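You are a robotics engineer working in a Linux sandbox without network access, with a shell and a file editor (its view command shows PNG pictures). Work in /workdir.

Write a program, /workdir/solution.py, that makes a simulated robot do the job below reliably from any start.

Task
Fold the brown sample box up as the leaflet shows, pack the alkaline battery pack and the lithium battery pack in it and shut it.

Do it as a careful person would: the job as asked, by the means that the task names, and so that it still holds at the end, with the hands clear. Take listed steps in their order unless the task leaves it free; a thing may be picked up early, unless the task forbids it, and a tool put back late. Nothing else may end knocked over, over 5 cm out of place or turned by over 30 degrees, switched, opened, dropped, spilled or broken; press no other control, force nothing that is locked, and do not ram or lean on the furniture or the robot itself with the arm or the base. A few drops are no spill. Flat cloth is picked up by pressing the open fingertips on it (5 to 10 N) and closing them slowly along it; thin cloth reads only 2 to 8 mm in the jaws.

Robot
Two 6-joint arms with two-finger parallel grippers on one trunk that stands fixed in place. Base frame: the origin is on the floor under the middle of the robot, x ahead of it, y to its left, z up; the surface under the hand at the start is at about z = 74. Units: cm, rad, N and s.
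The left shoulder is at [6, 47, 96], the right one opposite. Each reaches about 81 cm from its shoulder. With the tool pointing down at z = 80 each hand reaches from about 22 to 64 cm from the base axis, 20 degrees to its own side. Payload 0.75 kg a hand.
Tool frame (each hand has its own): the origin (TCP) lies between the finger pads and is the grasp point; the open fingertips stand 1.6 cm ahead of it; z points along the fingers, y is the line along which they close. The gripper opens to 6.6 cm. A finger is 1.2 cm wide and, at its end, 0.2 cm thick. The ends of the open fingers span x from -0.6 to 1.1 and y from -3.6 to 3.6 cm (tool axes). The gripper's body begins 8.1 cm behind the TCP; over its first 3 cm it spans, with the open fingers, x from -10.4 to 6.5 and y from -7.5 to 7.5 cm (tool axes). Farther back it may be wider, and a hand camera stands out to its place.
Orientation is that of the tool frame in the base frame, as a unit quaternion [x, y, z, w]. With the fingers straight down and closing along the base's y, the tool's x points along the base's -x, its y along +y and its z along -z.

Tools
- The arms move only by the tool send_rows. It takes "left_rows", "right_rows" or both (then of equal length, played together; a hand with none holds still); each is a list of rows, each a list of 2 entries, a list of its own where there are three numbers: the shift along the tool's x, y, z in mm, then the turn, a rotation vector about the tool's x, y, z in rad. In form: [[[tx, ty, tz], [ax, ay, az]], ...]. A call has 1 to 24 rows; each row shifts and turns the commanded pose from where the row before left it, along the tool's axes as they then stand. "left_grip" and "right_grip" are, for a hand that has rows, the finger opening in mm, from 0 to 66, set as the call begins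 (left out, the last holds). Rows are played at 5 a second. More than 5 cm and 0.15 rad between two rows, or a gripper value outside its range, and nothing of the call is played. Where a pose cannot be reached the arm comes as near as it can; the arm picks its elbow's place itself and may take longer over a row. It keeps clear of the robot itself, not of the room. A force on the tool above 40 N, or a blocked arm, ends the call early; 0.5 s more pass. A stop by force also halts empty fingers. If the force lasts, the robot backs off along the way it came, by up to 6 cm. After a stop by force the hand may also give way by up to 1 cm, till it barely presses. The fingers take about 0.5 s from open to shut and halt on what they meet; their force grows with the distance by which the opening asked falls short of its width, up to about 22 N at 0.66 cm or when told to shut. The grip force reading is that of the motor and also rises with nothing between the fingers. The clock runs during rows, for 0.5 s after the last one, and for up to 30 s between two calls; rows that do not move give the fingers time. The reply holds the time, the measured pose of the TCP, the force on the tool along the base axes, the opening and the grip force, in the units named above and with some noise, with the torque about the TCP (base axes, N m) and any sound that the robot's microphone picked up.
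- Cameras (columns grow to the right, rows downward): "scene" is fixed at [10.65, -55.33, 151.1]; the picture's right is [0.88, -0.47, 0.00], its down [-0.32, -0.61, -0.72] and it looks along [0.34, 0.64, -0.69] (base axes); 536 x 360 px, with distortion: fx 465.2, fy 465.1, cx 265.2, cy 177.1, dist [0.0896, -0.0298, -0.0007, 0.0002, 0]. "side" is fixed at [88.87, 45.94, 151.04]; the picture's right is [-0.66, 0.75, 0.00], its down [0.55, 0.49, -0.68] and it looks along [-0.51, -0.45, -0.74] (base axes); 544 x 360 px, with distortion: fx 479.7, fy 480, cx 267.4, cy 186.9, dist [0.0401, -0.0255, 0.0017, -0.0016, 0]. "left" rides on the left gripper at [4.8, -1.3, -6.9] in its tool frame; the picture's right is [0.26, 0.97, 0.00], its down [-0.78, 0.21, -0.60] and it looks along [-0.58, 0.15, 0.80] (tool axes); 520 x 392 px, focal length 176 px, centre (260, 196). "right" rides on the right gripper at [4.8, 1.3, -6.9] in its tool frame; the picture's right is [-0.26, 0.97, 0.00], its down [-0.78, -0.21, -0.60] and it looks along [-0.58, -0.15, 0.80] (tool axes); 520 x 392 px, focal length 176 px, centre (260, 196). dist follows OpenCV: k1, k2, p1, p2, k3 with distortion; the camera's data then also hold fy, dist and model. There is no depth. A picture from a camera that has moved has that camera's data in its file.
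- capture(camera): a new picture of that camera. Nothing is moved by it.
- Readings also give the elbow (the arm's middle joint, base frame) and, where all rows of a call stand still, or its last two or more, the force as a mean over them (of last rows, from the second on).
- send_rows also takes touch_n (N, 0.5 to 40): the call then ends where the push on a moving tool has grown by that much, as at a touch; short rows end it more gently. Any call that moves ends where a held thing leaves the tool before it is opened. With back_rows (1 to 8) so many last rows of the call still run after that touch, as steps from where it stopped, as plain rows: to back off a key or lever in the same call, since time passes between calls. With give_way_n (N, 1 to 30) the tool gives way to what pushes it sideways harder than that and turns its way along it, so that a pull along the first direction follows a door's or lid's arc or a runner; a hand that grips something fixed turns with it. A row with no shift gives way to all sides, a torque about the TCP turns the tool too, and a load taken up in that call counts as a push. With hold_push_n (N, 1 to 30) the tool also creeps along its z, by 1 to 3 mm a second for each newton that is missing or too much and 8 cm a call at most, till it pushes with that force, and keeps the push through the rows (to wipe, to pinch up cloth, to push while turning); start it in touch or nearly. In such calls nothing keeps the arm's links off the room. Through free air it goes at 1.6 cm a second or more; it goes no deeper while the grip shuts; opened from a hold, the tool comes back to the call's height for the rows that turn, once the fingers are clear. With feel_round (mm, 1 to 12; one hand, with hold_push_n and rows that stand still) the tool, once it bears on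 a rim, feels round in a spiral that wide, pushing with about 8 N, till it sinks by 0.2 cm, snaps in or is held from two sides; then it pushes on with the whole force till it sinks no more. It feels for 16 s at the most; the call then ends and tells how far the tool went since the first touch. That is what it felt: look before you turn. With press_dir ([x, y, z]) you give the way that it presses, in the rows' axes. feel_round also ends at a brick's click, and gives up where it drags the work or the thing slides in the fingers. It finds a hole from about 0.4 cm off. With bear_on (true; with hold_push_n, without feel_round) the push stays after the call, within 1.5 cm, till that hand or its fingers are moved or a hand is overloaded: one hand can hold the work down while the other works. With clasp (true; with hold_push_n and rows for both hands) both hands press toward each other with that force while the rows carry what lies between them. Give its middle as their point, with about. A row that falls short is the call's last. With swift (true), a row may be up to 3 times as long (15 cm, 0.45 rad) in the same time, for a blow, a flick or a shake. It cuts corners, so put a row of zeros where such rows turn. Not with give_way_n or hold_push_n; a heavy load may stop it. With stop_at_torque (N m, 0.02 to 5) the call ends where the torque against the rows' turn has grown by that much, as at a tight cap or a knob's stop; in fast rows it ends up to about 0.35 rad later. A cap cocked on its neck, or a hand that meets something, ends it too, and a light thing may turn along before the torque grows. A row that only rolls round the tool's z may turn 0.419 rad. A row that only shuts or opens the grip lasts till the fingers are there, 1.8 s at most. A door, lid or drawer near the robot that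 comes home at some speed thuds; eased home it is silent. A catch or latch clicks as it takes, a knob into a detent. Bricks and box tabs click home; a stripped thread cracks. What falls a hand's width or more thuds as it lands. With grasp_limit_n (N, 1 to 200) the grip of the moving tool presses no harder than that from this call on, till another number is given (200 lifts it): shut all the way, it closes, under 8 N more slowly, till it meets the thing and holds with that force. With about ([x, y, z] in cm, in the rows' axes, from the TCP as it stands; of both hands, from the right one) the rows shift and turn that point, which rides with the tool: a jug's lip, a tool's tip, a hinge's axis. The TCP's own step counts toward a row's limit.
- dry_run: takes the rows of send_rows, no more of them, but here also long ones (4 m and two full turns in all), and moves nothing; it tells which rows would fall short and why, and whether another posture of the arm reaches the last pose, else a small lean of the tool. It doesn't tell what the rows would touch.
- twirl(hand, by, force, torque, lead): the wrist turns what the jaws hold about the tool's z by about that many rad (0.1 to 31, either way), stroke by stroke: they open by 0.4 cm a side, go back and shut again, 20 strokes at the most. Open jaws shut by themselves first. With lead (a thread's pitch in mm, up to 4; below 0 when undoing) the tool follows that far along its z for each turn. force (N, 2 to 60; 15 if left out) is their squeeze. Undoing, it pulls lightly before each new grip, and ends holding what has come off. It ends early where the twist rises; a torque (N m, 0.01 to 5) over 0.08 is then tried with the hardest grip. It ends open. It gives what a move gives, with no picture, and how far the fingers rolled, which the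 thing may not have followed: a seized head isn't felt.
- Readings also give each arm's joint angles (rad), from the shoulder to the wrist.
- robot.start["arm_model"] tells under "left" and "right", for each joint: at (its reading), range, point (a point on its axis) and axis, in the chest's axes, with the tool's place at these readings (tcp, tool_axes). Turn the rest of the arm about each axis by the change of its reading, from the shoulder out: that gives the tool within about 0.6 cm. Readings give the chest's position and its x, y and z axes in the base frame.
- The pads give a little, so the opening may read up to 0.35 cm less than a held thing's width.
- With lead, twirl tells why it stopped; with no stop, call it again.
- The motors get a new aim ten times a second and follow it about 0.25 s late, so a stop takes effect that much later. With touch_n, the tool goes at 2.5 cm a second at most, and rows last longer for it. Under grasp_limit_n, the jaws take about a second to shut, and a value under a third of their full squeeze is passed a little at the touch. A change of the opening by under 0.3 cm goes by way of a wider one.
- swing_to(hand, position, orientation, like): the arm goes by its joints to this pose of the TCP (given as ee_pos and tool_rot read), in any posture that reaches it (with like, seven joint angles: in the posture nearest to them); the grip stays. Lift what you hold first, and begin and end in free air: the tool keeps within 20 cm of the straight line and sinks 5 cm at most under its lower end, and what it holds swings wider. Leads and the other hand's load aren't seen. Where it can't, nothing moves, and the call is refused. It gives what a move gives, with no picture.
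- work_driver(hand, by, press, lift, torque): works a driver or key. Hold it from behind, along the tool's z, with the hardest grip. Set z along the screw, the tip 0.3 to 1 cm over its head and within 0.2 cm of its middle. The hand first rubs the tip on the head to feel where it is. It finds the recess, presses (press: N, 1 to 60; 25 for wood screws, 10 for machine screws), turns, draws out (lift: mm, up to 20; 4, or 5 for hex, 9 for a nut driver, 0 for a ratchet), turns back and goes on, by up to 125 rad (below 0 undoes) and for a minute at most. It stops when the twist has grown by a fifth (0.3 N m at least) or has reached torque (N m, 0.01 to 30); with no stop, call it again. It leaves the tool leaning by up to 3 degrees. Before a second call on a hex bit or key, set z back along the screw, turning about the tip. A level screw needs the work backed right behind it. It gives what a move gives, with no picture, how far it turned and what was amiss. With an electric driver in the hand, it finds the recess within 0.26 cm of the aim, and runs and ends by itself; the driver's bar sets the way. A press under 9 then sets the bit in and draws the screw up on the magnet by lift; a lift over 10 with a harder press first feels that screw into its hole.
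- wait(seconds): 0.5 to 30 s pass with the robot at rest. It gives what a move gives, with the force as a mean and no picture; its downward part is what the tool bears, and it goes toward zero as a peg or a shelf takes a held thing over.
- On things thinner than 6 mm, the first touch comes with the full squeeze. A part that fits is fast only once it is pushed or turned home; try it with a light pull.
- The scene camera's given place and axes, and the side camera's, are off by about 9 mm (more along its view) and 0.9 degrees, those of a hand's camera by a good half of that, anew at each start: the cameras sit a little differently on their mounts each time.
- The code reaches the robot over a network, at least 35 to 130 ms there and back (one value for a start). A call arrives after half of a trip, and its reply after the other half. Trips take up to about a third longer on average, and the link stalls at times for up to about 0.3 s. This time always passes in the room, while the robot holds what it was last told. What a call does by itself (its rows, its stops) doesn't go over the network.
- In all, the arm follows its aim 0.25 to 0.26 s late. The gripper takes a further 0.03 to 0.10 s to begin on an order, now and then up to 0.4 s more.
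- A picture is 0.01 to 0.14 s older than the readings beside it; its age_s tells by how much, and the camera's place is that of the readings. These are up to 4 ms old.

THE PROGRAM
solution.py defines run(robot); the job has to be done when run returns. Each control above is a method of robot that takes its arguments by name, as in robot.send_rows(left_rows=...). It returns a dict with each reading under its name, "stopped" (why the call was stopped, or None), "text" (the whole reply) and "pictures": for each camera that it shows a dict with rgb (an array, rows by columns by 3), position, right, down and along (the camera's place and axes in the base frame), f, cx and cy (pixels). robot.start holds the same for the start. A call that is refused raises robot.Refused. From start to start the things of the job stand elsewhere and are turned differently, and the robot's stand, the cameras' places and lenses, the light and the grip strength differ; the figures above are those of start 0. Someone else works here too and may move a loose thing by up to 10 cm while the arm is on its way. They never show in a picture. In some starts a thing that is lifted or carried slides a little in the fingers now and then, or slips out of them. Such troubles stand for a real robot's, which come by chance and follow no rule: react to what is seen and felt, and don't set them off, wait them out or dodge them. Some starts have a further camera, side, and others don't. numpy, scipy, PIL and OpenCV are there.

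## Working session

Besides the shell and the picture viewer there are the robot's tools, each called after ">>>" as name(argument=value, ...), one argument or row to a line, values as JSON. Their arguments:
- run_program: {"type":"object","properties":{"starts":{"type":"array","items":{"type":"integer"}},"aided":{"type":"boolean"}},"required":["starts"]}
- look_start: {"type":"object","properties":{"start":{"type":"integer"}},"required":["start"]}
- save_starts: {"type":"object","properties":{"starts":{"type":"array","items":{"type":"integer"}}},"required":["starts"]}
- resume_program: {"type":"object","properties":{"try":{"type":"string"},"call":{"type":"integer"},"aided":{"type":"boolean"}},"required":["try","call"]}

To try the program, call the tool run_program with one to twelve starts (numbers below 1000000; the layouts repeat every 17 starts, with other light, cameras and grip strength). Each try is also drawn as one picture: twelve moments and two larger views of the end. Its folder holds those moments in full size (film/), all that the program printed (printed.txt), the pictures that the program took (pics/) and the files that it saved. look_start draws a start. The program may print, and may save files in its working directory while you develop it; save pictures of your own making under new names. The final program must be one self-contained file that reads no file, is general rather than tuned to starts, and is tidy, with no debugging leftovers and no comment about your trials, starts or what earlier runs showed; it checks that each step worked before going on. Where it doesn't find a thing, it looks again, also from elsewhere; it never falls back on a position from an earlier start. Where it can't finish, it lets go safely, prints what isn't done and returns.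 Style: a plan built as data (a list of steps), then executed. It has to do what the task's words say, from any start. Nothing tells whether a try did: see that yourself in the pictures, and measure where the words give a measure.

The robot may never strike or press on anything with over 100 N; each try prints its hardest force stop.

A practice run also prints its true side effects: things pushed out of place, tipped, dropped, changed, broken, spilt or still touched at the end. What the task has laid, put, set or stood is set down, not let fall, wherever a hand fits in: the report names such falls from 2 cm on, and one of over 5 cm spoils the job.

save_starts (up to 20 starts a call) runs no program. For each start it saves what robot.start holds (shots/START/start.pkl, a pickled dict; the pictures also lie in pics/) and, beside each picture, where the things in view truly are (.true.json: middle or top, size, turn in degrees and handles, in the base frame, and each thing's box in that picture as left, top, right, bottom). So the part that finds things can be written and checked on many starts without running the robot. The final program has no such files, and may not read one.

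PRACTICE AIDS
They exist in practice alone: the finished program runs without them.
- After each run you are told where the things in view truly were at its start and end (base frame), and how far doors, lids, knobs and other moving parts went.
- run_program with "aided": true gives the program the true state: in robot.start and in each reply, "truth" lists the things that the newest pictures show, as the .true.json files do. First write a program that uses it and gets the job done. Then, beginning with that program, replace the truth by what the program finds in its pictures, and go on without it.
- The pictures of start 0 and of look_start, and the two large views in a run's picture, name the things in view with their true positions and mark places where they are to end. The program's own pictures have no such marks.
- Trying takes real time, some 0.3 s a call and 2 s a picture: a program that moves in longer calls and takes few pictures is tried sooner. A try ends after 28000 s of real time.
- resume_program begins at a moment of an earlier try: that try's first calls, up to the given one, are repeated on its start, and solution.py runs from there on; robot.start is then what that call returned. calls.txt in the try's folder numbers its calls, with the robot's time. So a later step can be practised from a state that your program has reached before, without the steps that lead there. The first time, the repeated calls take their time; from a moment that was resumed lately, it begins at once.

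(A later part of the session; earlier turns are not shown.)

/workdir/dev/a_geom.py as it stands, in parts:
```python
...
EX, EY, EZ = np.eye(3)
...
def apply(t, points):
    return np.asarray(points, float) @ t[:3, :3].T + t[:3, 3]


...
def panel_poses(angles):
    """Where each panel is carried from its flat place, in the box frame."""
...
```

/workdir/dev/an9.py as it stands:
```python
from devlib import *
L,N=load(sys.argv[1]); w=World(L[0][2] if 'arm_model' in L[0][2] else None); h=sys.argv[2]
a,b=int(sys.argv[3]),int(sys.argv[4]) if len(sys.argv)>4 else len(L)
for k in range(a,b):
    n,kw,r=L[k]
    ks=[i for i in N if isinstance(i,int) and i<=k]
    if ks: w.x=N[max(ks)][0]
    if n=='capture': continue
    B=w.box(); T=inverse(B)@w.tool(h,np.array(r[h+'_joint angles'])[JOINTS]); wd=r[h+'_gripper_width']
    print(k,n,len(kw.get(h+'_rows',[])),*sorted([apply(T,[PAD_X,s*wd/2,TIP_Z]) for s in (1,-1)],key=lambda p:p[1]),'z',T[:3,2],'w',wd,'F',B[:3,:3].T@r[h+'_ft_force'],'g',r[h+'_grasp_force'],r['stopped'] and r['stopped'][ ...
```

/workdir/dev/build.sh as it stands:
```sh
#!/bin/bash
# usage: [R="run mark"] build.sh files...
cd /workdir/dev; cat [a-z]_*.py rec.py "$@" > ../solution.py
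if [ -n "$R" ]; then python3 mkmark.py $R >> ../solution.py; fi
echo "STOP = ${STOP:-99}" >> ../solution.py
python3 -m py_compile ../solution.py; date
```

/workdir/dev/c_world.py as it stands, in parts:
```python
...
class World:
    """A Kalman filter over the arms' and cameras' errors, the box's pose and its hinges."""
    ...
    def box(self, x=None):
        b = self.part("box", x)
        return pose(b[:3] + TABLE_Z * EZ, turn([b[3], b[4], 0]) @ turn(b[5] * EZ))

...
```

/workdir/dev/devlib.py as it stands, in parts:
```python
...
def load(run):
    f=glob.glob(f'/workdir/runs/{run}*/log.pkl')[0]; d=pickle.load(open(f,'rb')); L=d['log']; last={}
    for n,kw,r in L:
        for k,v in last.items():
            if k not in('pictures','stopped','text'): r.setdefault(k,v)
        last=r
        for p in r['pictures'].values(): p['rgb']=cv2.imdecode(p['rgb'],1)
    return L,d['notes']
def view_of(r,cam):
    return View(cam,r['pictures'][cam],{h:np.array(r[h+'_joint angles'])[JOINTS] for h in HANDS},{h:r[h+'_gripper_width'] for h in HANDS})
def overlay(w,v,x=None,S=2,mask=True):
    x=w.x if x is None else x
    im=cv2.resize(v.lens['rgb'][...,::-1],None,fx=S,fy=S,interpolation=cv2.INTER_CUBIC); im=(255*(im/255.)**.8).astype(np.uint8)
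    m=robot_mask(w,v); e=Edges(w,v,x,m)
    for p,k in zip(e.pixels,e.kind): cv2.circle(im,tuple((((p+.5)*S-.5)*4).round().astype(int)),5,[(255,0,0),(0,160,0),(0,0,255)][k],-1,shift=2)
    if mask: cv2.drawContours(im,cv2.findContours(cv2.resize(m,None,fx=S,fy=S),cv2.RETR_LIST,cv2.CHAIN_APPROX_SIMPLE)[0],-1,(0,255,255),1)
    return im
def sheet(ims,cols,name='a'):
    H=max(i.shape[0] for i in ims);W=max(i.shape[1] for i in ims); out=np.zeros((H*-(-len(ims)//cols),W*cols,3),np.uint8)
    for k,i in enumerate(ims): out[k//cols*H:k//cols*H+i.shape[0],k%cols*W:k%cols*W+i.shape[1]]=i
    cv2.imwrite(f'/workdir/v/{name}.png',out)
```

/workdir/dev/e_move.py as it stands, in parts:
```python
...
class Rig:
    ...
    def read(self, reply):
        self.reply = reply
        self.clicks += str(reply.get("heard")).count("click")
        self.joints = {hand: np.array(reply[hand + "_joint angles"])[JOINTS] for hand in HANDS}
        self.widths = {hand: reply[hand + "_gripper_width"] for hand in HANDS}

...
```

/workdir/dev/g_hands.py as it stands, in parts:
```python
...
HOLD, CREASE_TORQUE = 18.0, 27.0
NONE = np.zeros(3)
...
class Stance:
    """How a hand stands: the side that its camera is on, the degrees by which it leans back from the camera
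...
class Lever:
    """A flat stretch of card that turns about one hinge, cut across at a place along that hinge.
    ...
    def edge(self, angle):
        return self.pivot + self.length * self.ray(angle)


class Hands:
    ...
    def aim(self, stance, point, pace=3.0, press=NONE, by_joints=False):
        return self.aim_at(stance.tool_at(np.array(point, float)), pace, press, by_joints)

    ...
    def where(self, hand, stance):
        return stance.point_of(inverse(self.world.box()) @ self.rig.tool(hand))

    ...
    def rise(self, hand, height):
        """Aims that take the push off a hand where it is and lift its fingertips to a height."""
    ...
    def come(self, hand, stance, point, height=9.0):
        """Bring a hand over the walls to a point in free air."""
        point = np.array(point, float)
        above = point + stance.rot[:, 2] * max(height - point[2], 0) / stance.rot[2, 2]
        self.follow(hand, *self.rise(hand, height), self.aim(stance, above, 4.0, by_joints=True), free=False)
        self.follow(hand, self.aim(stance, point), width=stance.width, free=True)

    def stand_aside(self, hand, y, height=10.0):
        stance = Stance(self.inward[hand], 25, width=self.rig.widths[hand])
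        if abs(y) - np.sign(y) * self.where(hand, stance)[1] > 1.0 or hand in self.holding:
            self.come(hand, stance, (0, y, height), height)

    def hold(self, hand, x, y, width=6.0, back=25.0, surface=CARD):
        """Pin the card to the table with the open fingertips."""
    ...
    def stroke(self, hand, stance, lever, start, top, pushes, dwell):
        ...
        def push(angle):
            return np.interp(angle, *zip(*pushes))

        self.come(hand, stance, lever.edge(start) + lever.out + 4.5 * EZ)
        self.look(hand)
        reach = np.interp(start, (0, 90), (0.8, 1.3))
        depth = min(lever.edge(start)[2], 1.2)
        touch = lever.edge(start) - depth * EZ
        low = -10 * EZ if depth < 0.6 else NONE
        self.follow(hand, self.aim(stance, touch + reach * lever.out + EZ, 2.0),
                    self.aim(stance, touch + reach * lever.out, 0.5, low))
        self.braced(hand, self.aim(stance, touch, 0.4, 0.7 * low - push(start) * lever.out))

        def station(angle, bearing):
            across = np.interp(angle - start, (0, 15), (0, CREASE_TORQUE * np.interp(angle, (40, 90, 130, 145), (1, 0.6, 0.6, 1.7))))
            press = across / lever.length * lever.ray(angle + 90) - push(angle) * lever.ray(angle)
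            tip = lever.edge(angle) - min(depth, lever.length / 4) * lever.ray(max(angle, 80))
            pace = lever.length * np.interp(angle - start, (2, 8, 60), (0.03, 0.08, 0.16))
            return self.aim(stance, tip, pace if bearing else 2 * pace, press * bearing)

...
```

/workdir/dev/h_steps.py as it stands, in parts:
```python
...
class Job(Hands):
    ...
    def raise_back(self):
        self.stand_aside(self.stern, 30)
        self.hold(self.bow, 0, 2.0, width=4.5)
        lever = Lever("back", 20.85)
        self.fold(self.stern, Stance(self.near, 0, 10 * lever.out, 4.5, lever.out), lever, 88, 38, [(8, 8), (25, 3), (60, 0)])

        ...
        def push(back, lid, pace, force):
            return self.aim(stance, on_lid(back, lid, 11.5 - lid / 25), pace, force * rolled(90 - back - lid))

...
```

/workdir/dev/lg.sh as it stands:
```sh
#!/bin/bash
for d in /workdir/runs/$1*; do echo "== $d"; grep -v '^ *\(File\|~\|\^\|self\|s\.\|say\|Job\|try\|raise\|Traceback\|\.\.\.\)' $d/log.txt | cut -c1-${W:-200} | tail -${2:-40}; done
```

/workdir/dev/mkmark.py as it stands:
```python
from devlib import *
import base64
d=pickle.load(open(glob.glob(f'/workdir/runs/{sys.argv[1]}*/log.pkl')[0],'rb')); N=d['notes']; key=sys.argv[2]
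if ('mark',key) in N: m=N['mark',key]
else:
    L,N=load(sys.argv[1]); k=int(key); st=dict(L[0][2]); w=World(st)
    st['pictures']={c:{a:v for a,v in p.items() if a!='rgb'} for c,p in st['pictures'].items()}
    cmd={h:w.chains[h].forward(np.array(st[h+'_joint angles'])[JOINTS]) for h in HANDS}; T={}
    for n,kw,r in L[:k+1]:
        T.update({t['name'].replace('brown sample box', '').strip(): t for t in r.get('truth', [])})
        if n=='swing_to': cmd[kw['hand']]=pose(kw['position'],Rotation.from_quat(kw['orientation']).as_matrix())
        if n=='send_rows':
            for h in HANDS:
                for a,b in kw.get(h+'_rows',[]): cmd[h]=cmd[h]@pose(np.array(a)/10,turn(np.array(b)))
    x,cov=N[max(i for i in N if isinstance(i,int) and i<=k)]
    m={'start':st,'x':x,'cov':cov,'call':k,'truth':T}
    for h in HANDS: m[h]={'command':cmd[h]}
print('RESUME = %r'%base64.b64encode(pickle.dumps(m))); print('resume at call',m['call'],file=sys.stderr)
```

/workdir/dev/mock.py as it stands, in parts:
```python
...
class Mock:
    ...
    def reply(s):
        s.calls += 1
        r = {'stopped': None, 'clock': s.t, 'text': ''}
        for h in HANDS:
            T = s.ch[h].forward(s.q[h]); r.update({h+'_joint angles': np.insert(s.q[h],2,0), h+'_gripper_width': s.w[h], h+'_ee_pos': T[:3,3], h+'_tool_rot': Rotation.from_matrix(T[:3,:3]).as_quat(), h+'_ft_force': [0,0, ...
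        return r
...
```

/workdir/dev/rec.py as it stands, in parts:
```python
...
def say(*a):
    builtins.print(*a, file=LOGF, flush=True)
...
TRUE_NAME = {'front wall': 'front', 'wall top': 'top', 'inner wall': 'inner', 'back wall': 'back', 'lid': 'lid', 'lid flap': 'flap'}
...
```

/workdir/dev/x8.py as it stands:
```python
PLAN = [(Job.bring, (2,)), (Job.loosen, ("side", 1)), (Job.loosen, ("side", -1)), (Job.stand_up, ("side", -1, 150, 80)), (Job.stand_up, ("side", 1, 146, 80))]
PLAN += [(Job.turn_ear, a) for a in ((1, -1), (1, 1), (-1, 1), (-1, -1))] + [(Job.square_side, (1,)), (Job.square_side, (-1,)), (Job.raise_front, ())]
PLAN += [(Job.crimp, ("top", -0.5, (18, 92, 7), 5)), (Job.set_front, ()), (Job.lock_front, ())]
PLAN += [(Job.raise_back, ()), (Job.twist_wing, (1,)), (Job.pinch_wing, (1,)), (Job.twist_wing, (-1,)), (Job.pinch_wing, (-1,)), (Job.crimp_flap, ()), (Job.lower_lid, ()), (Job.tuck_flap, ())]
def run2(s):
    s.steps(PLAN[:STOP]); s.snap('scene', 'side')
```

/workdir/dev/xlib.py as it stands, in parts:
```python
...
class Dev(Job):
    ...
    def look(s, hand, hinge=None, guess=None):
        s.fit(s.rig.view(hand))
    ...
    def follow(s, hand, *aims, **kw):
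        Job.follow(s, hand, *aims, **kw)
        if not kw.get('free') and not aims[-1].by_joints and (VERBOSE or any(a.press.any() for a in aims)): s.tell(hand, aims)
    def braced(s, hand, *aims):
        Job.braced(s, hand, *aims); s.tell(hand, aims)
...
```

```bash
cd /workdir/dev; grep -n 'look' /workdir/runs/040_start6/log.txt | cut -c1-90 | tail -8; python3 an9.py 040 right 28 40; cat o1.py; ls /workdir/runs/040_start6/film
```

```text
15:   look left 0.67 37.4 -1.3 -0.08 180.7 #218 t495 37.1 -1.1 -179 | fw=89 iw=99 lbe=85 l
18:   look left 0.74 37.4 -1.3 -0.09 180.7 #222 t503 37.0 -1.1 -179 | fw=89 iw=87 lbe=85 l
21:   look left 0.62 37.4 -1.4 -0.09 180.8 #227 t510 37.0 -1.1 -179 | fw=89 iw=87 lbe=85 l
23:   look right 0.94 37.6 -1.5 -0.11 180.8 #231 t519 37.0 -1.2 -179 | fw=89 iw=87 lbe=85 
28:   look right 0.95 37.7 -1.4 -0.11 180.7 #237 t535 37.0 -1.1 -179 | fw=89 iw=87 lbe=85 
29:   look right 0.94 37.7 -1.4 -0.11 180.7 #240 t537 37.0 -1.1 -179 | fw=89 iw=87 lbe=85 
34:   look right 0.95 37.8 -1.3 -0.11 180.7 #246 t553 37.0 -1.0 -179 | fw=89 iw=87 lbe=85 
35:   look right 0.99 37.7 -1.3 -0.12 180.8 #249 t556 37.0 -1.0 -179 | fw=89 iw=87 lbe=85 
28 send_rows 0 [-1.78 29.96 10.05] [ 2.2  29.97 10.07] z [ 0.01 -0.42 -0.91] w 3.98 F [-4.11 -0.44 -3.7 ] g 0.1 None []
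29 send_rows 18 [-0.26 25.93  9.76] [-0.24 29.84  9.05] z [-0.01 -0.18 -0.98] w 3.98 F [6.66 3.9  2.3 ] g 0.1 None []
30 send_rows 2 [-0.05 25.01  5.3 ] [-0.05 29.39  4.5 ] z [ 0.   -0.18 -0.98] w 4.45 F [-1.9   0.13  5.4 ] g 0.2 None []
32 send_rows 5 [ 0.22 25.03  0.83] [ 0.23 29.45  0.07] z [ 0.   -0.17 -0.99] w 4.49 F [ 1.27  4.28 23.4 ] g 0.0 None []
33 send_rows 3 [ 0.12 23.92  0.86] [ 0.19 28.43  0.04] z [ 0.01 -0.18 -0.98] w 4.59 F [10.28 12.26 12.8 ] g 3.5 None []
34 send_rows 18 [ 0.04  3.88 21.57] [ 0.04  8.25 20.75] z [ 0.   -0.19 -0.98] w 4.45 F [ 9.74 10.17 -3.9 ] g 0.1 None []
35 wait 0 [ 0.03  3.8  21.62] [ 0.02  8.18 20.81] z [-0.   -0.18 -0.98] w 4.45 F [ 5.59  6.82 -2.6 ] g 0.0 None []
36 send_rows 9 [-0.14 23.34 14.16] [-0.12 27.72 13.39] z [ 0.   -0.17 -0.98] w 4.45 F [ 0.39 -0.2  -6.3 ] g 0.1 None []
38 send_rows 2 [-0.29 25.69  9.99] [-0.26 30.07  9.21] z [-0.   -0.18 -0.98] w 4.45 F [-2.52 -1.77  4.  ] g 0.0 None []
39 send_rows 2 [-0.21 24.98  5.73] [-0.19 29.36  4.95] z [-0.   -0.18 -0.98] w 4.45 F [-1.89  0.22  4.8 ] g 0.1 None []
from devlib import *
import json
def truth(s):
    T={}
    for f in glob.glob(f'../shots/{s}/pics/*.true.json'):
        d=json.load(open(f)); d=d if isinstance(d,list) else d.get('things',d)
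        T.update({t['name']:t for t in d})
    return T
def views(s):
    st=pickle.load(open(f'../shots/{s}/start.pkl','rb')); return st,{c:view_of(st,c) for c in st['pictures']}
if __name__=='__main__':
    ims=[]
    for s in range(17):
        st,V=views(s); w=World(st); T=truth(s)
        gx,gy=np.meshgrid(np.arange(80,0,-1/3),np.arange(65,-65,-1/3),indexing='ij'); P=np.stack([gx,gy,gx*0+74],-1)
        out=np.zeros(gx.shape+(3,),np.uint8)
        for c in ('scene','side'):
            if c not in V: continue
            v=V[c]; pc=apply(inverse(w.camera(v)),P); px=v.pixels(pc).astype(np.float32); ok=v.inside(px)&(np.abs(pc[...,0]/pc[...,2])<.8)
            im=cv2.remap(v.lens['rgb'][...,::-1].copy(),px[...,0],px[...,1],1); out[ok]=np.maximum(out,im)[ok]
        for x in (20,40,60): cv2.line(out,(0,(80-x)*3),(390,(80-x)*3),(0,255,0),1)
        for y in (-40,0,40): cv2.line(out,((65-y)*3,0),((65-y)*3,240),(0,255,0),1)
        cv2.putText(out,str(s),(3,15),0,.6,(0,255,255),2); ims.append(out)
        l=T.get('box leaflet'); print(s,T['brown sample box']['centre'][:2],l and (l['centre'],l['yaw']),[ (t['centre'][:2]) for n,t in T.items() if 'battery' in n])
    sheet(ims[:16],4)
00_462s.png
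01_462s.png
02_487s.png
03_487s.png
04_487s.png
05_513s.png
06_513s.png
07_541s.png
08_541s.png
09_541s.png
10_559s.png
11_559s.png
```

```bash
cd /workdir/dev; python3 - <<'E'
from devlib import *
L,N=load('040'); w=World(L[0][2]); ims=[]
for k in (31,49):
    w.x=N[k][0]; v=view_of(L[k][2],'right'); ims.append(overlay(w,v,S=2)[:, :])
f=cv2.imread('/workdir/runs/040_start6/film/11_559s.png'); print(f.shape); ims.append(f)
sheet(ims,2)
E
```

```text
(400, 640, 3)
```

View /workdir/v/a.png

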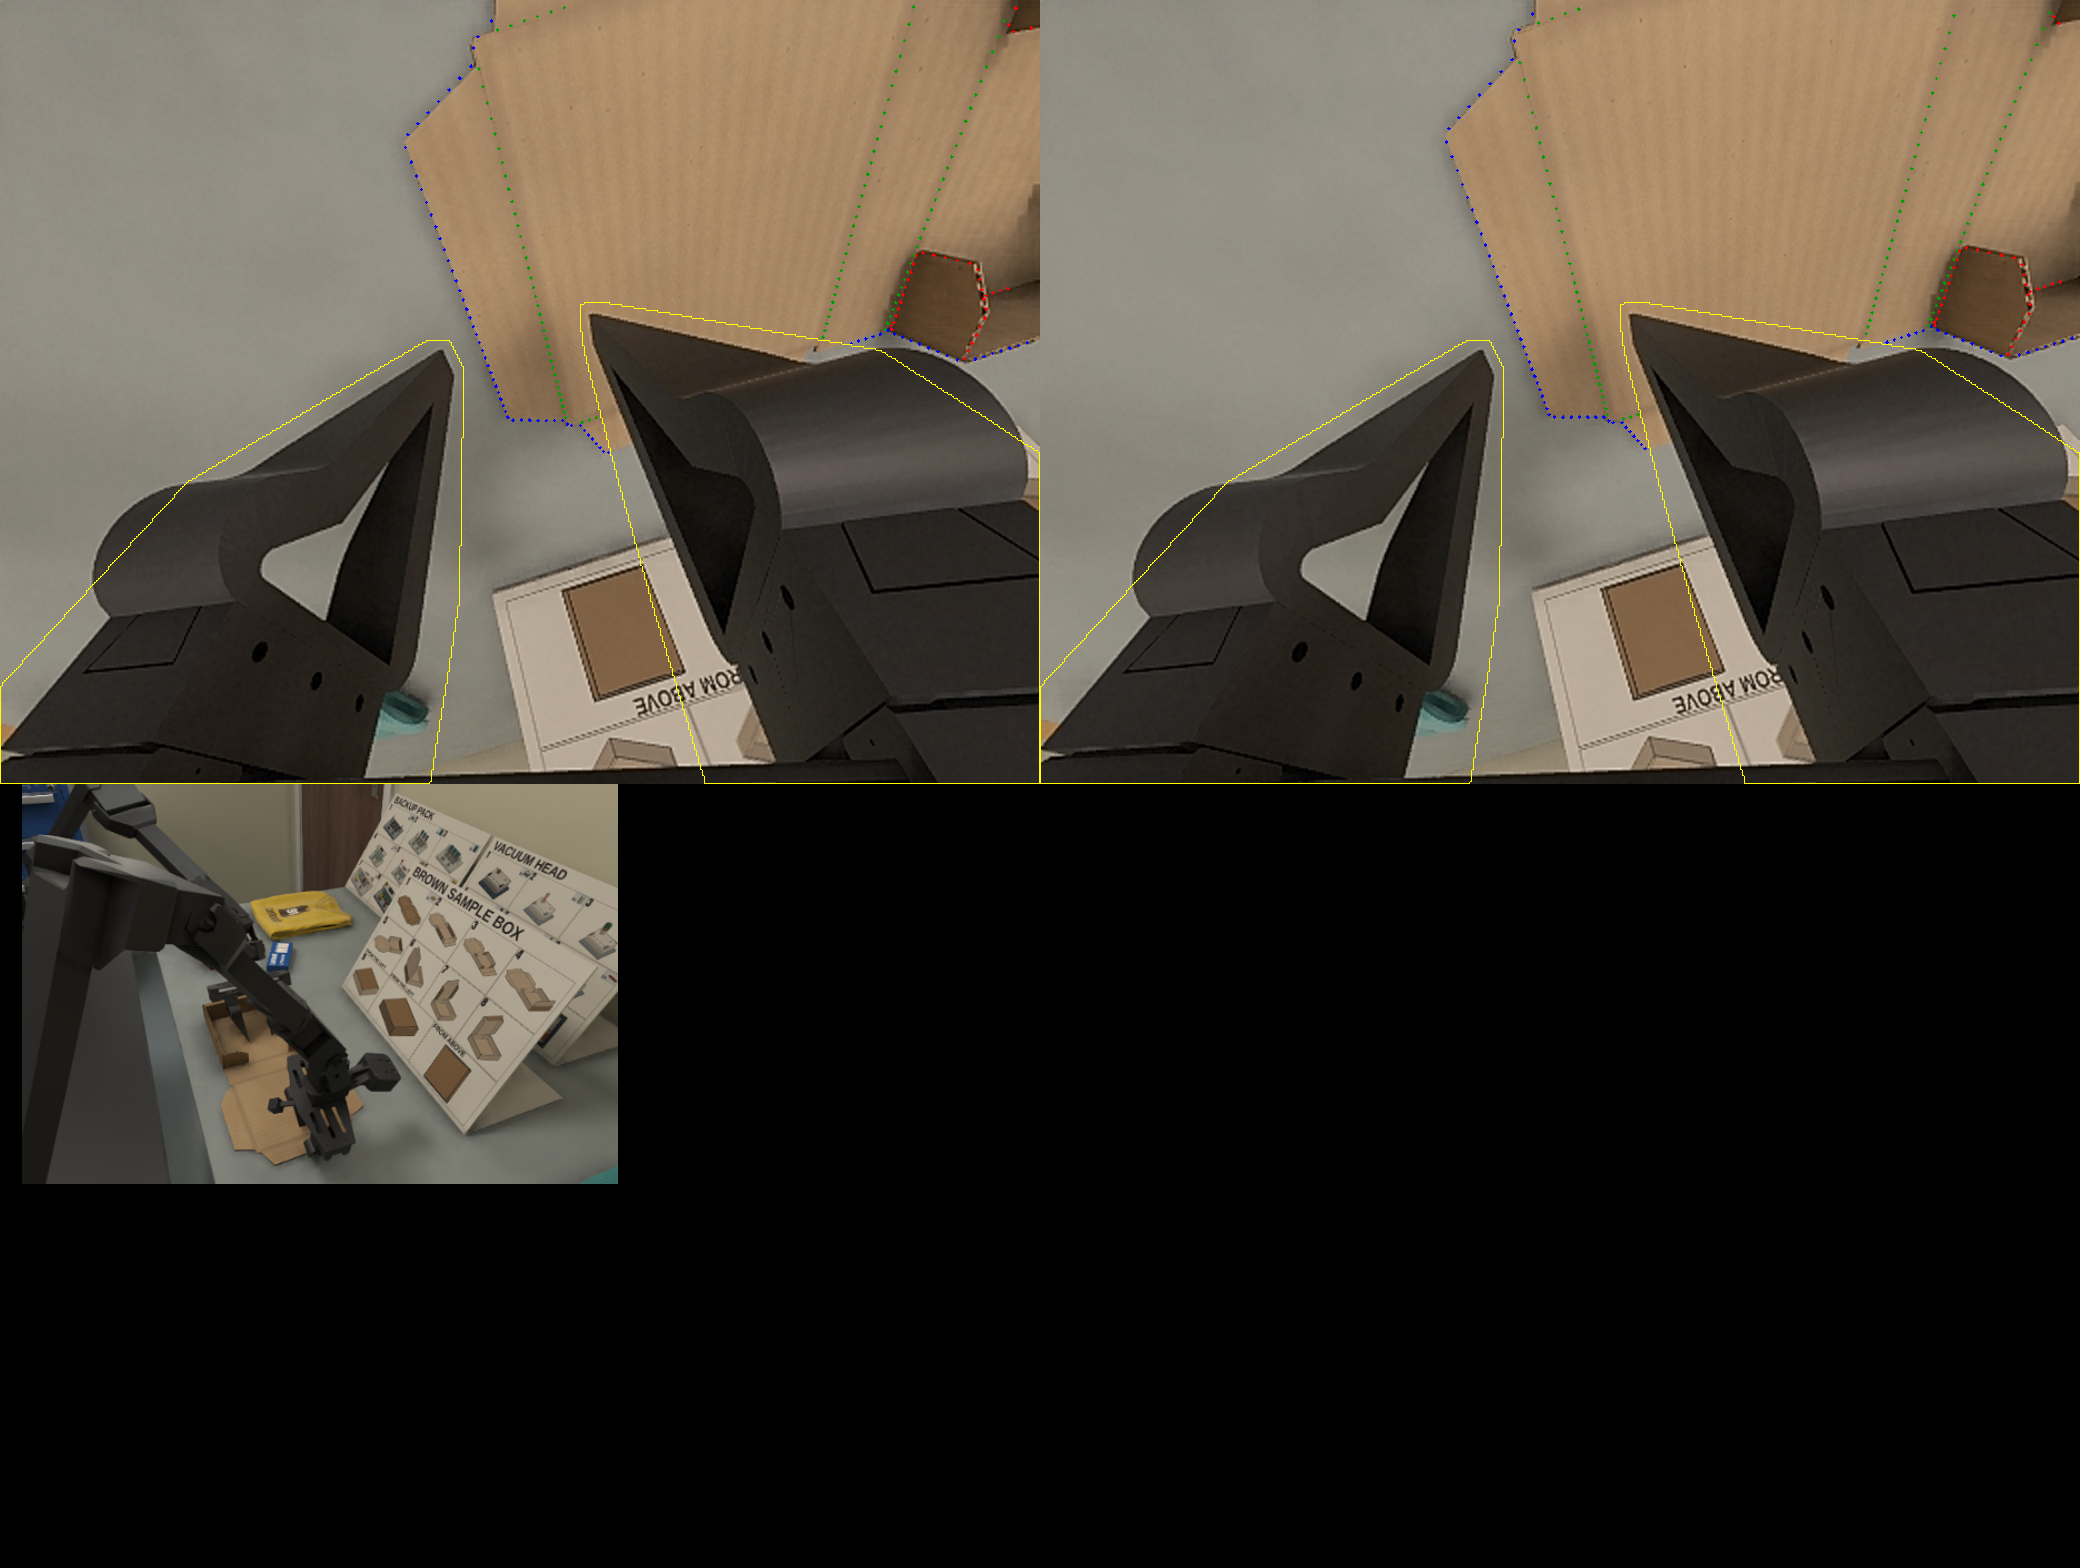

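```bash
cd /workdir/dev; cat > x12.py <<'E'
def endz(s):
    T = s.r.truth; a = {k: T[n]['now'] for n, k in TRUE_NAME.items() if n in T}
    return apply(panel_poses(a)['flap'], (0, 28.5, 0.125))[2]
def pry(s, lean, d1, d2, push, rate, rows=2):
    hand, lever = s.stern, Lever('back', 20.85)
    stance = Stance(s.near, 0, lean * lever.out, 4.5, lever.out); touch = lever.edge(0) * [1, 1, 0]; out = lever.out
    s.follow(hand, s.aim(stance, touch + 1.0 * out + 3.5 * EZ), width=4.5, free=True); s.look(hand)
    s.follow(hand, s.aim(stance, touch + 0.8 * out + EZ, 2.0), s.aim(stance, touch + 0.8 * out, 0.5, -d1 * EZ))
    s.braced(hand, s.aim(stance, touch, 0.4, -d1 * EZ - push * out), *[s.aim(stance, touch, 0.4, -d2 * EZ - push * out)] * rows)
    p = s.where(hand, stance) - touch; F = s.world.box()[:3, :3].T @ s.rig.reply[hand + '_ft_force']; g = s.rig.reply[hand + '_grasp_force']
    s.braced(hand, s.aim(stance, touch + 0.5 * EZ, rate, -push * out), s.aim(stance, touch + 1.8 * EZ, 0.6, -push * out + EZ))
    q = s.where(hand, stance) - touch
    say('PRY', lean, d1, d2, push, rate, 'at', p[1:], 'F', F.round(), 'g', g, 'then', q[1:], 'END %.2f' % endz(s))
    s.braced(hand, s.aim(stance, touch + 1.2 * EZ, 1.0), s.aim(stance, touch + 1.2 * EZ + 1.5 * out, 1.0))
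    if endz(s) > .3:
        s.follow(hand, s.aim(stance, touch + 3 * EZ + 1.5 * out), s.aim(stance, touch + 3 * EZ - 5 * out), s.aim(stance, touch - 5 * out + .25 * EZ, 1.0, -4 * EZ), s.aim(stance, touch + 3 * EZ - 5 * out)); say('flat', endz(s))
def run2(s):
    s.stand_aside(s.stern, 30); s.hold(s.bow, 0, 2.0, width=4.5)
    s.come(s.stern, Stance(s.near, 0, 10 * EY, 4.5, EY), (0, 29.5, 4.5))
    for v in [(10, 5, 2, 8, .15), (10, 5, 2, 12, .15), (10, 5, 0, 12, .5), (3, 5, 2, 8, .15), (3, 5, 2, 12, .15), (3, 5, 2, 12, .5), (-3, 5, 2, 10, .15), (20, 5, 2, 10, .15), (6, 3, 3, 10, .15), (6, 7, 0, 10, .15), (6, 4, 4, 14, .5), (6, 4, 1, 6, .15)]:
        try: pry(s, *v)
        except Failed as e: say('PRY', v, e); s.follow(s.stern, *s.rise(s.stern, 5)); s.follow(s.bow, s.aim(*s.holding[s.bow], 1.0, -HOLD * EZ))
E
sed -i 's/if l.strip() and not re.match(r.(left|right)\[_ \]|clock/if l.strip() and not re.match(r'"'"'(left|right)[_ ]|clock/' rec.py; R="040 15" ./build.sh xlib.py x12.py
```

```text
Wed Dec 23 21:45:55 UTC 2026resume at call 222
```

>>> resume_program(
  try="040_start6",
  call=222,
  aided=true,
)

```text
start 6: the program ran to its end; ended at 616 s after 80 calls; force stops 0; side effects: sample box is still touched; picture: runs/041_start6/film.png
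truly, at the start (base frame, cm): brown sample box middle [43.4, -2.2, 74.1], turned -176.0 degrees; alkaline battery pack middle [34.4, 30.0, 74.9], turned 106.0 degrees; brown sample box inside top [43.4, -2.4, 74.3], turned -176.0 degrees; lithium battery pack middle [49.7, 22.7, 74.9], turned 64.0 degrees; brown sample box right side middle [33.4, -2.9, 74.1], turned to 0.0 degrees (shut 90.0, open 0.0); brown sample box right front ear middle [32.7, 6.6, 74.1], turned to 0.0 degrees (shut 90.0, open 0.0); brown sample box right back ear middle [34.1, -12.3, 74.1], turned to 0.0 degrees (shut 90.0, open 0.0); brown sample box front wall middle [42.7, 7.3, 74.1], turned to -0.0 degrees (shut 90.0, open 0.0); brown sample box back wall middle [44.1, -11.7, 74.1], turned to -0.0 degrees (shut 90.0, open 0.0); brown sample box wall top middle [42.6, 9.5, 74.1], turned to 0.0 degrees (shut 90.0, open 0.0); brown sample box inner wall middle [42.4, 11.6, 74.1], turned to 0.0 degrees (shut 90.0, open 0.0); brown sample box left side middle [53.4, -1.5, 74.1], turned to 0.0 degrees (shut 90.0, open 0.0); brown sample box right lid wing middle [35.7, -21.6, 74.1], turned to 0.0 degrees (shut 90.0, open 0.0); yellow t-shirt middle [61.5, 42.0, 75.1], its own corners (two of the hem, then the upper outer ends) [[73.5, 44.4, 75.3], [73.3, 37.8, 74.9], [64.7, 35.0, 74.9], [64.8, 49.2, 75.1]], the middle of its top edge [74.0, 42.2, 74.8], 27% lying open; brown sample box lid middle [44.8, -20.7, 74.1], turned to -0.0 degrees (shut 90.0, open 0.0); brown sample box left front ear middle [52.7, 8.1, 74.1], turned to 0.0 degrees (shut 90.0, open 0.0)
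truly, at the end (base frame, cm): brown sample box middle [37.0, 1.0, 74.1], turned -177.0 degrees; alkaline battery pack middle [34.4, 30.0, 74.9], turned 106.0 degrees; brown sample box inside top [37.0, 0.9, 74.3], turned -177.0 degrees; lithium battery pack middle [49.7, 22.7, 74.9], turned 64.0 degrees; brown sample box lid flap middle [38.4, -26.0, 74.2], turned to 0.0 degrees (shut 90.0, open 0.0); brown sample box right side middle [28.9, 0.6, 76.0], turned to 91.9 degrees (shut 90.0, open 0.0); brown sample box back wall middle [37.5, -8.5, 74.1], turned to 0.1 degrees (shut 90.0, open 0.0); brown sample box right back ear middle [31.4, -6.6, 75.9], turned to 90.3 degrees (shut 90.0, open 0.0); brown sample box inner wall middle [36.6, 8.0, 76.0], turned to 87.2 degrees (shut 90.0, open 0.0); brown sample box left side middle [45.2, 1.5, 76.0], turned to 89.0 degrees (shut 90.0, open 0.0); brown sample box left back ear middle [43.4, -6.2, 76.0], turned to 84.8 degrees (shut 90.0, open 0.0); brown sample box wall top middle [36.6, 8.4, 77.8], turned to 91.8 degrees (shut 90.0, open 0.0); brown sample box front wall middle [36.6, 8.7, 76.0], turned to 89.2 degrees (shut 90.0, open 0.0); brown sample box lid middle [37.9, -17.5, 74.2], turned to -0.0 degrees (shut 90.0, open 0.0); brown sample box right front ear middle [30.8, 8.1, 75.9], turned to 89.5 degrees (shut 90.0, open 0.0); brown sample box left front ear middle [42.5, 8.7, 76.0], turned to 89.4 degrees (shut 90.0, open 0.0)
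truly, parts that move: brown sample box right side turns from 90 (shut) to 0 (open) degrees: 0 at the start, 0 to 92.2 on the way, 91.9 at the end; brown sample box right front ear turns from 90 (shut) to 0 (open) degrees: 0 at the start, 0 to 92.3 on the way, 89.5 at the end; brown sample box right back ear turns from 90 (shut) to 0 (open) degrees: 0 at the start, 0 to 90.5 on the way, 90.3 at the end; brown sample box front wall turns from 90 (shut) to 0 (open) degrees: -0 at the start, -0 to 89.9 on the way, 89.2 at the end; brown sample box back wall turns from 90 (shut) to 0 (open) degrees: -0 at the start, -0 to 2.9 on the way, 0.1 at the end; brown sample box wall top turns from 90 (shut) to 0 (open) degrees: 0 at the start, 0 to 98.6 on the way, 91.8 at the end; brown sample box inner wall turns from 90 (shut) to 0 (open) degrees: 0 at the start, 0 to 109.6 on the way, 87.2 at the end; brown sample box left side turns from 90 (shut) to 0 (open) degrees: 0 at the start, 0 to 92.2 on the way, 89 at the end
```

```bash
cd /workdir/dev; W=200 ./lg.sh 041 400 | grep 'PRY\|flat\|!!\|Fail\|Err'
```

```text
PRY 10 5 2 8 0.15 at [-0.2   0.09] F [ 5. 11. 10.] g 4.8 then [-0.29  1.39] END 1.48
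PRY 10 5 2 12 0.15 at [-0.14  0.08] F [14. 19. 13.] g 6.5 then [-0.21  1.61] END 1.69
PRY 10 5 0 12 0.5 at [-0.16  0.1 ] F [ 6. 16.  6.] g 6.9 then [-0.27  1.55] END 1.62
PRY 3 5 2 8 0.15 at [-0.29  0.09] F [ 9. 11.  4.] g 3.3 then [-0.35  1.7 ] END 1.81
PRY 3 5 2 12 0.15 at [-0.29  0.1 ] F [10. 17.  5.] g 6.5 then [-0.39  1.75] END 1.83
PRY 3 5 2 12 0.5 at [-0.28  0.08] F [ 6. 16.  9.] g 6.5 then [-0.39  1.77] END 1.83
PRY -3 5 2 10 0.15 at [-1.52  0.46] F [5. 7. 8.] g 0.0 then [-1.39  1.96] END 0.15
PRY 20 5 2 10 0.15 at [-0.31  0.16] F [11. 15.  9.] g 4.6 then [-0.32  2.03] END 2.00
PRY 6 3 3 10 0.15 at [-0.37  0.13] F [ 8. 14.  5.] g 5.1 then [-0.39  1.77] END 1.83
PRY 6 7 0 10 0.15 at [-0.36  0.14] F [ 9. 15.  7.] g 6.0 then [-0.43  1.76] END 1.79
PRY 6 4 4 14 0.5 at [-0.34  0.13] F [11. 20. 10.] g 7.2 then [-0.48  1.71] END 1.77
PRY 6 4 1 6 0.15 at [-0.26  0.1 ] F [5. 7. 9.] g 3.3 then [-0.42  2.06] END 2.10
```

```bash
cd /workdir/dev; python3 - <<'E'
s=open('g_hands.py').read()
s=s.replace("low = -10 * EZ if depth < 0.6 else NONE","low = -5 * EZ if depth < 0.6 else NONE")
s=s.replace("self.braced(hand, self.aim(stance, touch, 0.4, 0.7 * low - push(start) * lever.out))","self.braced(hand, *[self.aim(stance, touch, 0.4, share * low - push(start) * lever.out) for share in (1, 0.3, 0.3)])")
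open('g_hands.py','w').write(s)
E
sed -i 's/\[(8, 8), (25, 3), (60, 0)\])/[(8, 9), (25, 3), (60, 0)])/' h_steps.py; R="040 15" ./build.sh xlib.py x8.py
```

```text
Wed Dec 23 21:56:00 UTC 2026resume at call 222
```

>>> resume_program(
  try="040_start6",
  call=222,
  aided=true,
)

```text
start 6: the program ran to its end; ended at 591 s after 42 calls; force stops 0; side effects: sample box is still touched; picture: runs/042_start6/film.png
truly, at the start (base frame, cm): brown sample box middle [43.4, -2.2, 74.1], turned -176.0 degrees; alkaline battery pack middle [34.4, 30.0, 74.9], turned 106.0 degrees; brown sample box inside top [43.4, -2.4, 74.3], turned -176.0 degrees; lithium battery pack middle [49.7, 22.7, 74.9], turned 64.0 degrees; brown sample box right side middle [33.4, -2.9, 74.1], turned to 0.0 degrees (shut 90.0, open 0.0); brown sample box right front ear middle [32.7, 6.6, 74.1], turned to 0.0 degrees (shut 90.0, open 0.0); brown sample box right back ear middle [34.1, -12.3, 74.1], turned to 0.0 degrees (shut 90.0, open 0.0); brown sample box front wall middle [42.7, 7.3, 74.1], turned to -0.0 degrees (shut 90.0, open 0.0); brown sample box back wall middle [44.1, -11.7, 74.1], turned to -0.0 degrees (shut 90.0, open 0.0); brown sample box wall top middle [42.6, 9.5, 74.1], turned to 0.0 degrees (shut 90.0, open 0.0); brown sample box inner wall middle [42.4, 11.6, 74.1], turned to 0.0 degrees (shut 90.0, open 0.0); brown sample box left side middle [53.4, -1.5, 74.1], turned to 0.0 degrees (shut 90.0, open 0.0); brown sample box right lid wing middle [35.7, -21.6, 74.1], turned to 0.0 degrees (shut 90.0, open 0.0); yellow t-shirt middle [61.5, 42.0, 75.1], its own corners (two of the hem, then the upper outer ends) [[73.5, 44.4, 75.3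], [73.3, 37.8, 74.9], [64.7, 35.0, 74.9], [64.8, 49.2, 75.1]], the middle of its top edge [74.0, 42.2, 74.8], 27% lying open; brown sample box lid middle [44.8, -20.7, 74.1], turned to -0.0 degrees (shut 90.0, open 0.0); brown sample box left front ear middle [52.7, 8.1, 74.1], turned to 0.0 degrees (shut 90.0, open 0.0)
truly, at the end (base frame, cm): brown sample box middle [37.1, -0.7, 74.1], turned -180.0 degrees; alkaline battery pack middle [34.4, 30.0, 74.9], turned 106.0 degrees; brown sample box inside top [37.1, -0.9, 74.3], turned -180.0 degrees; lithium battery pack middle [49.7, 22.7, 74.9], turned 64.0 degrees; brown sample box lid flap middle [37.2, -24.2, 85.4], turned to 1.4 degrees (shut 90.0, open 0.0); brown sample box back wall middle [37.2, -10.0, 75.1], turned to 30.0 degrees (shut 90.0, open 0.0); brown sample box right side middle [29.0, -0.8, 76.0], turned to 91.9 degrees (shut 90.0, open 0.0); brown sample box inner wall middle [37.1, 6.3, 76.0], turned to 87.1 degrees (shut 90.0, open 0.0); brown sample box left side middle [45.3, -0.7, 76.0], turned to 89.0 degrees (shut 90.0, open 0.0); brown sample box right back ear middle [31.2, -8.0, 75.9], turned to 90.4 degrees (shut 90.0, open 0.0); brown sample box left back ear middle [43.2, -8.2, 76.0], turned to 85.1 degrees (shut 90.0, open 0.0); brown sample box wall top middle [37.1, 6.6, 77.8], turned to 91.8 degrees (shut 90.0, open 0.0); brown sample box front wall middle [37.1, 7.0, 76.0], turned to 89.2 degrees (shut 90.0, open 0.0); brown sample box lid middle [37.2, -17.3, 80.3], turned to 6.6 degrees (shut 90.0, open 0.0); brown sample box left lid wing middle [46.3, -17.5, 80.4], turned to 0.9 degrees (shut 90.0, open 0.0); brown sample box right lid wing middle [28.1, -17.6, 80.4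], turned to 0.9 degrees (shut 90.0, open 0.0)
truly, parts that move: brown sample box right side turns from 90 (shut) to 0 (open) degrees: 0 at the start, 0 to 92 on the way, 91.9 at the end; brown sample box right front ear turns from 90 (shut) to 0 (open) degrees: 0 at the start, 0 to 0 on the way, 0 at the end; brown sample box right back ear turns from 90 (shut) to 0 (open) degrees: 0 at the start, 0 to 90.5 on the way, 90.4 at the end; brown sample box front wall turns from 90 (shut) to 0 (open) degrees: -0 at the start, -0 to 89.2 on the way, 89.2 at the end; brown sample box back wall turns from 90 (shut) to 0 (open) degrees: -0 at the start, -0 to 81.4 on the way, 30 at the end; brown sample box wall top turns from 90 (shut) to 0 (open) degrees: 0 at the start, 0 to 91.9 on the way, 91.8 at the end; brown sample box inner wall turns from 90 (shut) to 0 (open) degrees: 0 at the start, 0 to 87.1 on the way, 87.1 at the end; brown sample box left side turns from 90 (shut) to 0 (open) degrees: 0 at the start, 0 to 89.1 on the way, 89 at the end
 line 985, in fold
    raise Failed(f"the {lever.hinge} does not stay up")
<run_path>.Failed: the back does not stay up
```

```bash
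cd /workdir/dev; cat > l2.sh <<'E'
#!/bin/bash
W=220 /workdir/dev/lg.sh $1 600 | grep -v '^   look\|joints allow' | sed -E 's/ (lfe|rfe|fw|iw|wt)=-?[0-9]*//g' | tail -${2:-90}
E
chmod +x l2.sh; ./l2.sh 042
```

```text
== /workdir/runs/042_start6
STEP 15 raise_back ()
  l -0.0 2.0 0.6 e -0.0 0.0 -0.1 F 2 -1 18 #228 t513 37.0 -1.2 -179 | lbe=85 ls=89 rbe=90 rs=92
  r 0.0 27.1 0.4 e 0.1 0.1 0.0 F 7 5 16 #232 t521 37.0 -1.2 -179 | lbe=85 ls=89 rbe=90 rs=92
  r -0.0 26.3 0.4 e 0.1 -0.1 0.0 F 12 16 9 #233 t522 37.0 -1.1 -179 | lbe=85 ls=89 rbe=90 rs=92
  r -0.0 6.2 21.2 e 0.0 0.1 -0.1 F 8 9 -4 #234 t526 37.0 -0.9 -179 | lbe=85 ls=89 rbe=90 rs=92
  r 0.0 25.5 14.1 e -0.0 0.1 -0.4 F 2 -1 -6 #236 t534 37.0 -0.8 -179 | lbe=85 ls=89 rbe=90 rs=92
  r 0.0 27.1 0.4 e 0.2 0.1 0.0 F 1 1 22 #241 t539 37.0 -0.8 -179 | lbe=85 ls=89 rbe=90 rs=92
  r 0.0 26.3 0.4 e -0.0 -0.2 0.1 F 14 17 12 #242 t540 37.0 -0.9 -179 | lbe=85 ls=89 rbe=90 rs=92
  r 0.0 4.3 21.2 e 0.1 0.2 0.0 F 10 9 -3 #243 t545 37.0 -0.8 -180 | bw=5 lbe=85 ls=89 l=5 rbe=90 rs=92
  r 0.0 25.2 14.6 e 0.1 0.2 -0.4 F 2 -0 -6 #245 t553 37.1 -0.8 -180 | bw=5 lbe=85 ls=89 l=5 rbe=90 rs=92
  r -0.0 27.1 0.8 e 0.1 0.0 -0.0 F -1 1 4 #250 t558 37.1 -0.8 -180 | lbe=85 ls=89 l=2 rbe=90 rs=92
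  r 0.0 26.2 0.8 e -0.0 -0.3 -0.0 F 10 13 4 #251 t559 37.1 -0.8 -180 | lbe=85 ls=89 l=2 rbe=90 rs=92
  r 0.0 2.7 20.0 e 0.0 0.2 0.2 F 10 11 -3 #252 t564 37.1 -0.7 -180 | bw=76 lbe=88 ls=89 l=26 lfp=2 rbe=90 rs=92
  r -0.0 24.8 15.2 e 0.1 0.2 -0.2 F -0 -0 -6 #254 t572 37.1 -0.7 -180 | bw=30 lbe=85 ls=89 l=7 rbe=90 rs=92
  r 0.0 24.5 9.6 e -0.0 0.1 -0.0 F -2 -0 4 #259 t576 37.1 -0.7 -180 | bw=28 lbe=85 ls=89 l=7 rbe=90 rs=92
  r 0.0 23.6 9.6 e 0.0 -0.2 0.1 F 7 5 1 #260 t578 37.1 -0.7 -180 | bw=27 lbe=85 ls=89 l=7 rbe=90 rs=92
  r 0.0 2.7 20.0 e -0.1 0.2 -0.1 F 7 11 -2 #261 t582 37.1 -0.7 -180 | bw=81 lbe=89 ls=89 l=20 rbe=90 rs=92
  r 0.0 24.8 15.2 e 0.0 0.1 -0.2 F 2 1 -6 #263 t591 37.1 -0.7 -180 | bw=30 lbe=85 ls=89 l=7 rbe=90 rs=92
<run_path>.Failed: the back does not stay up
```

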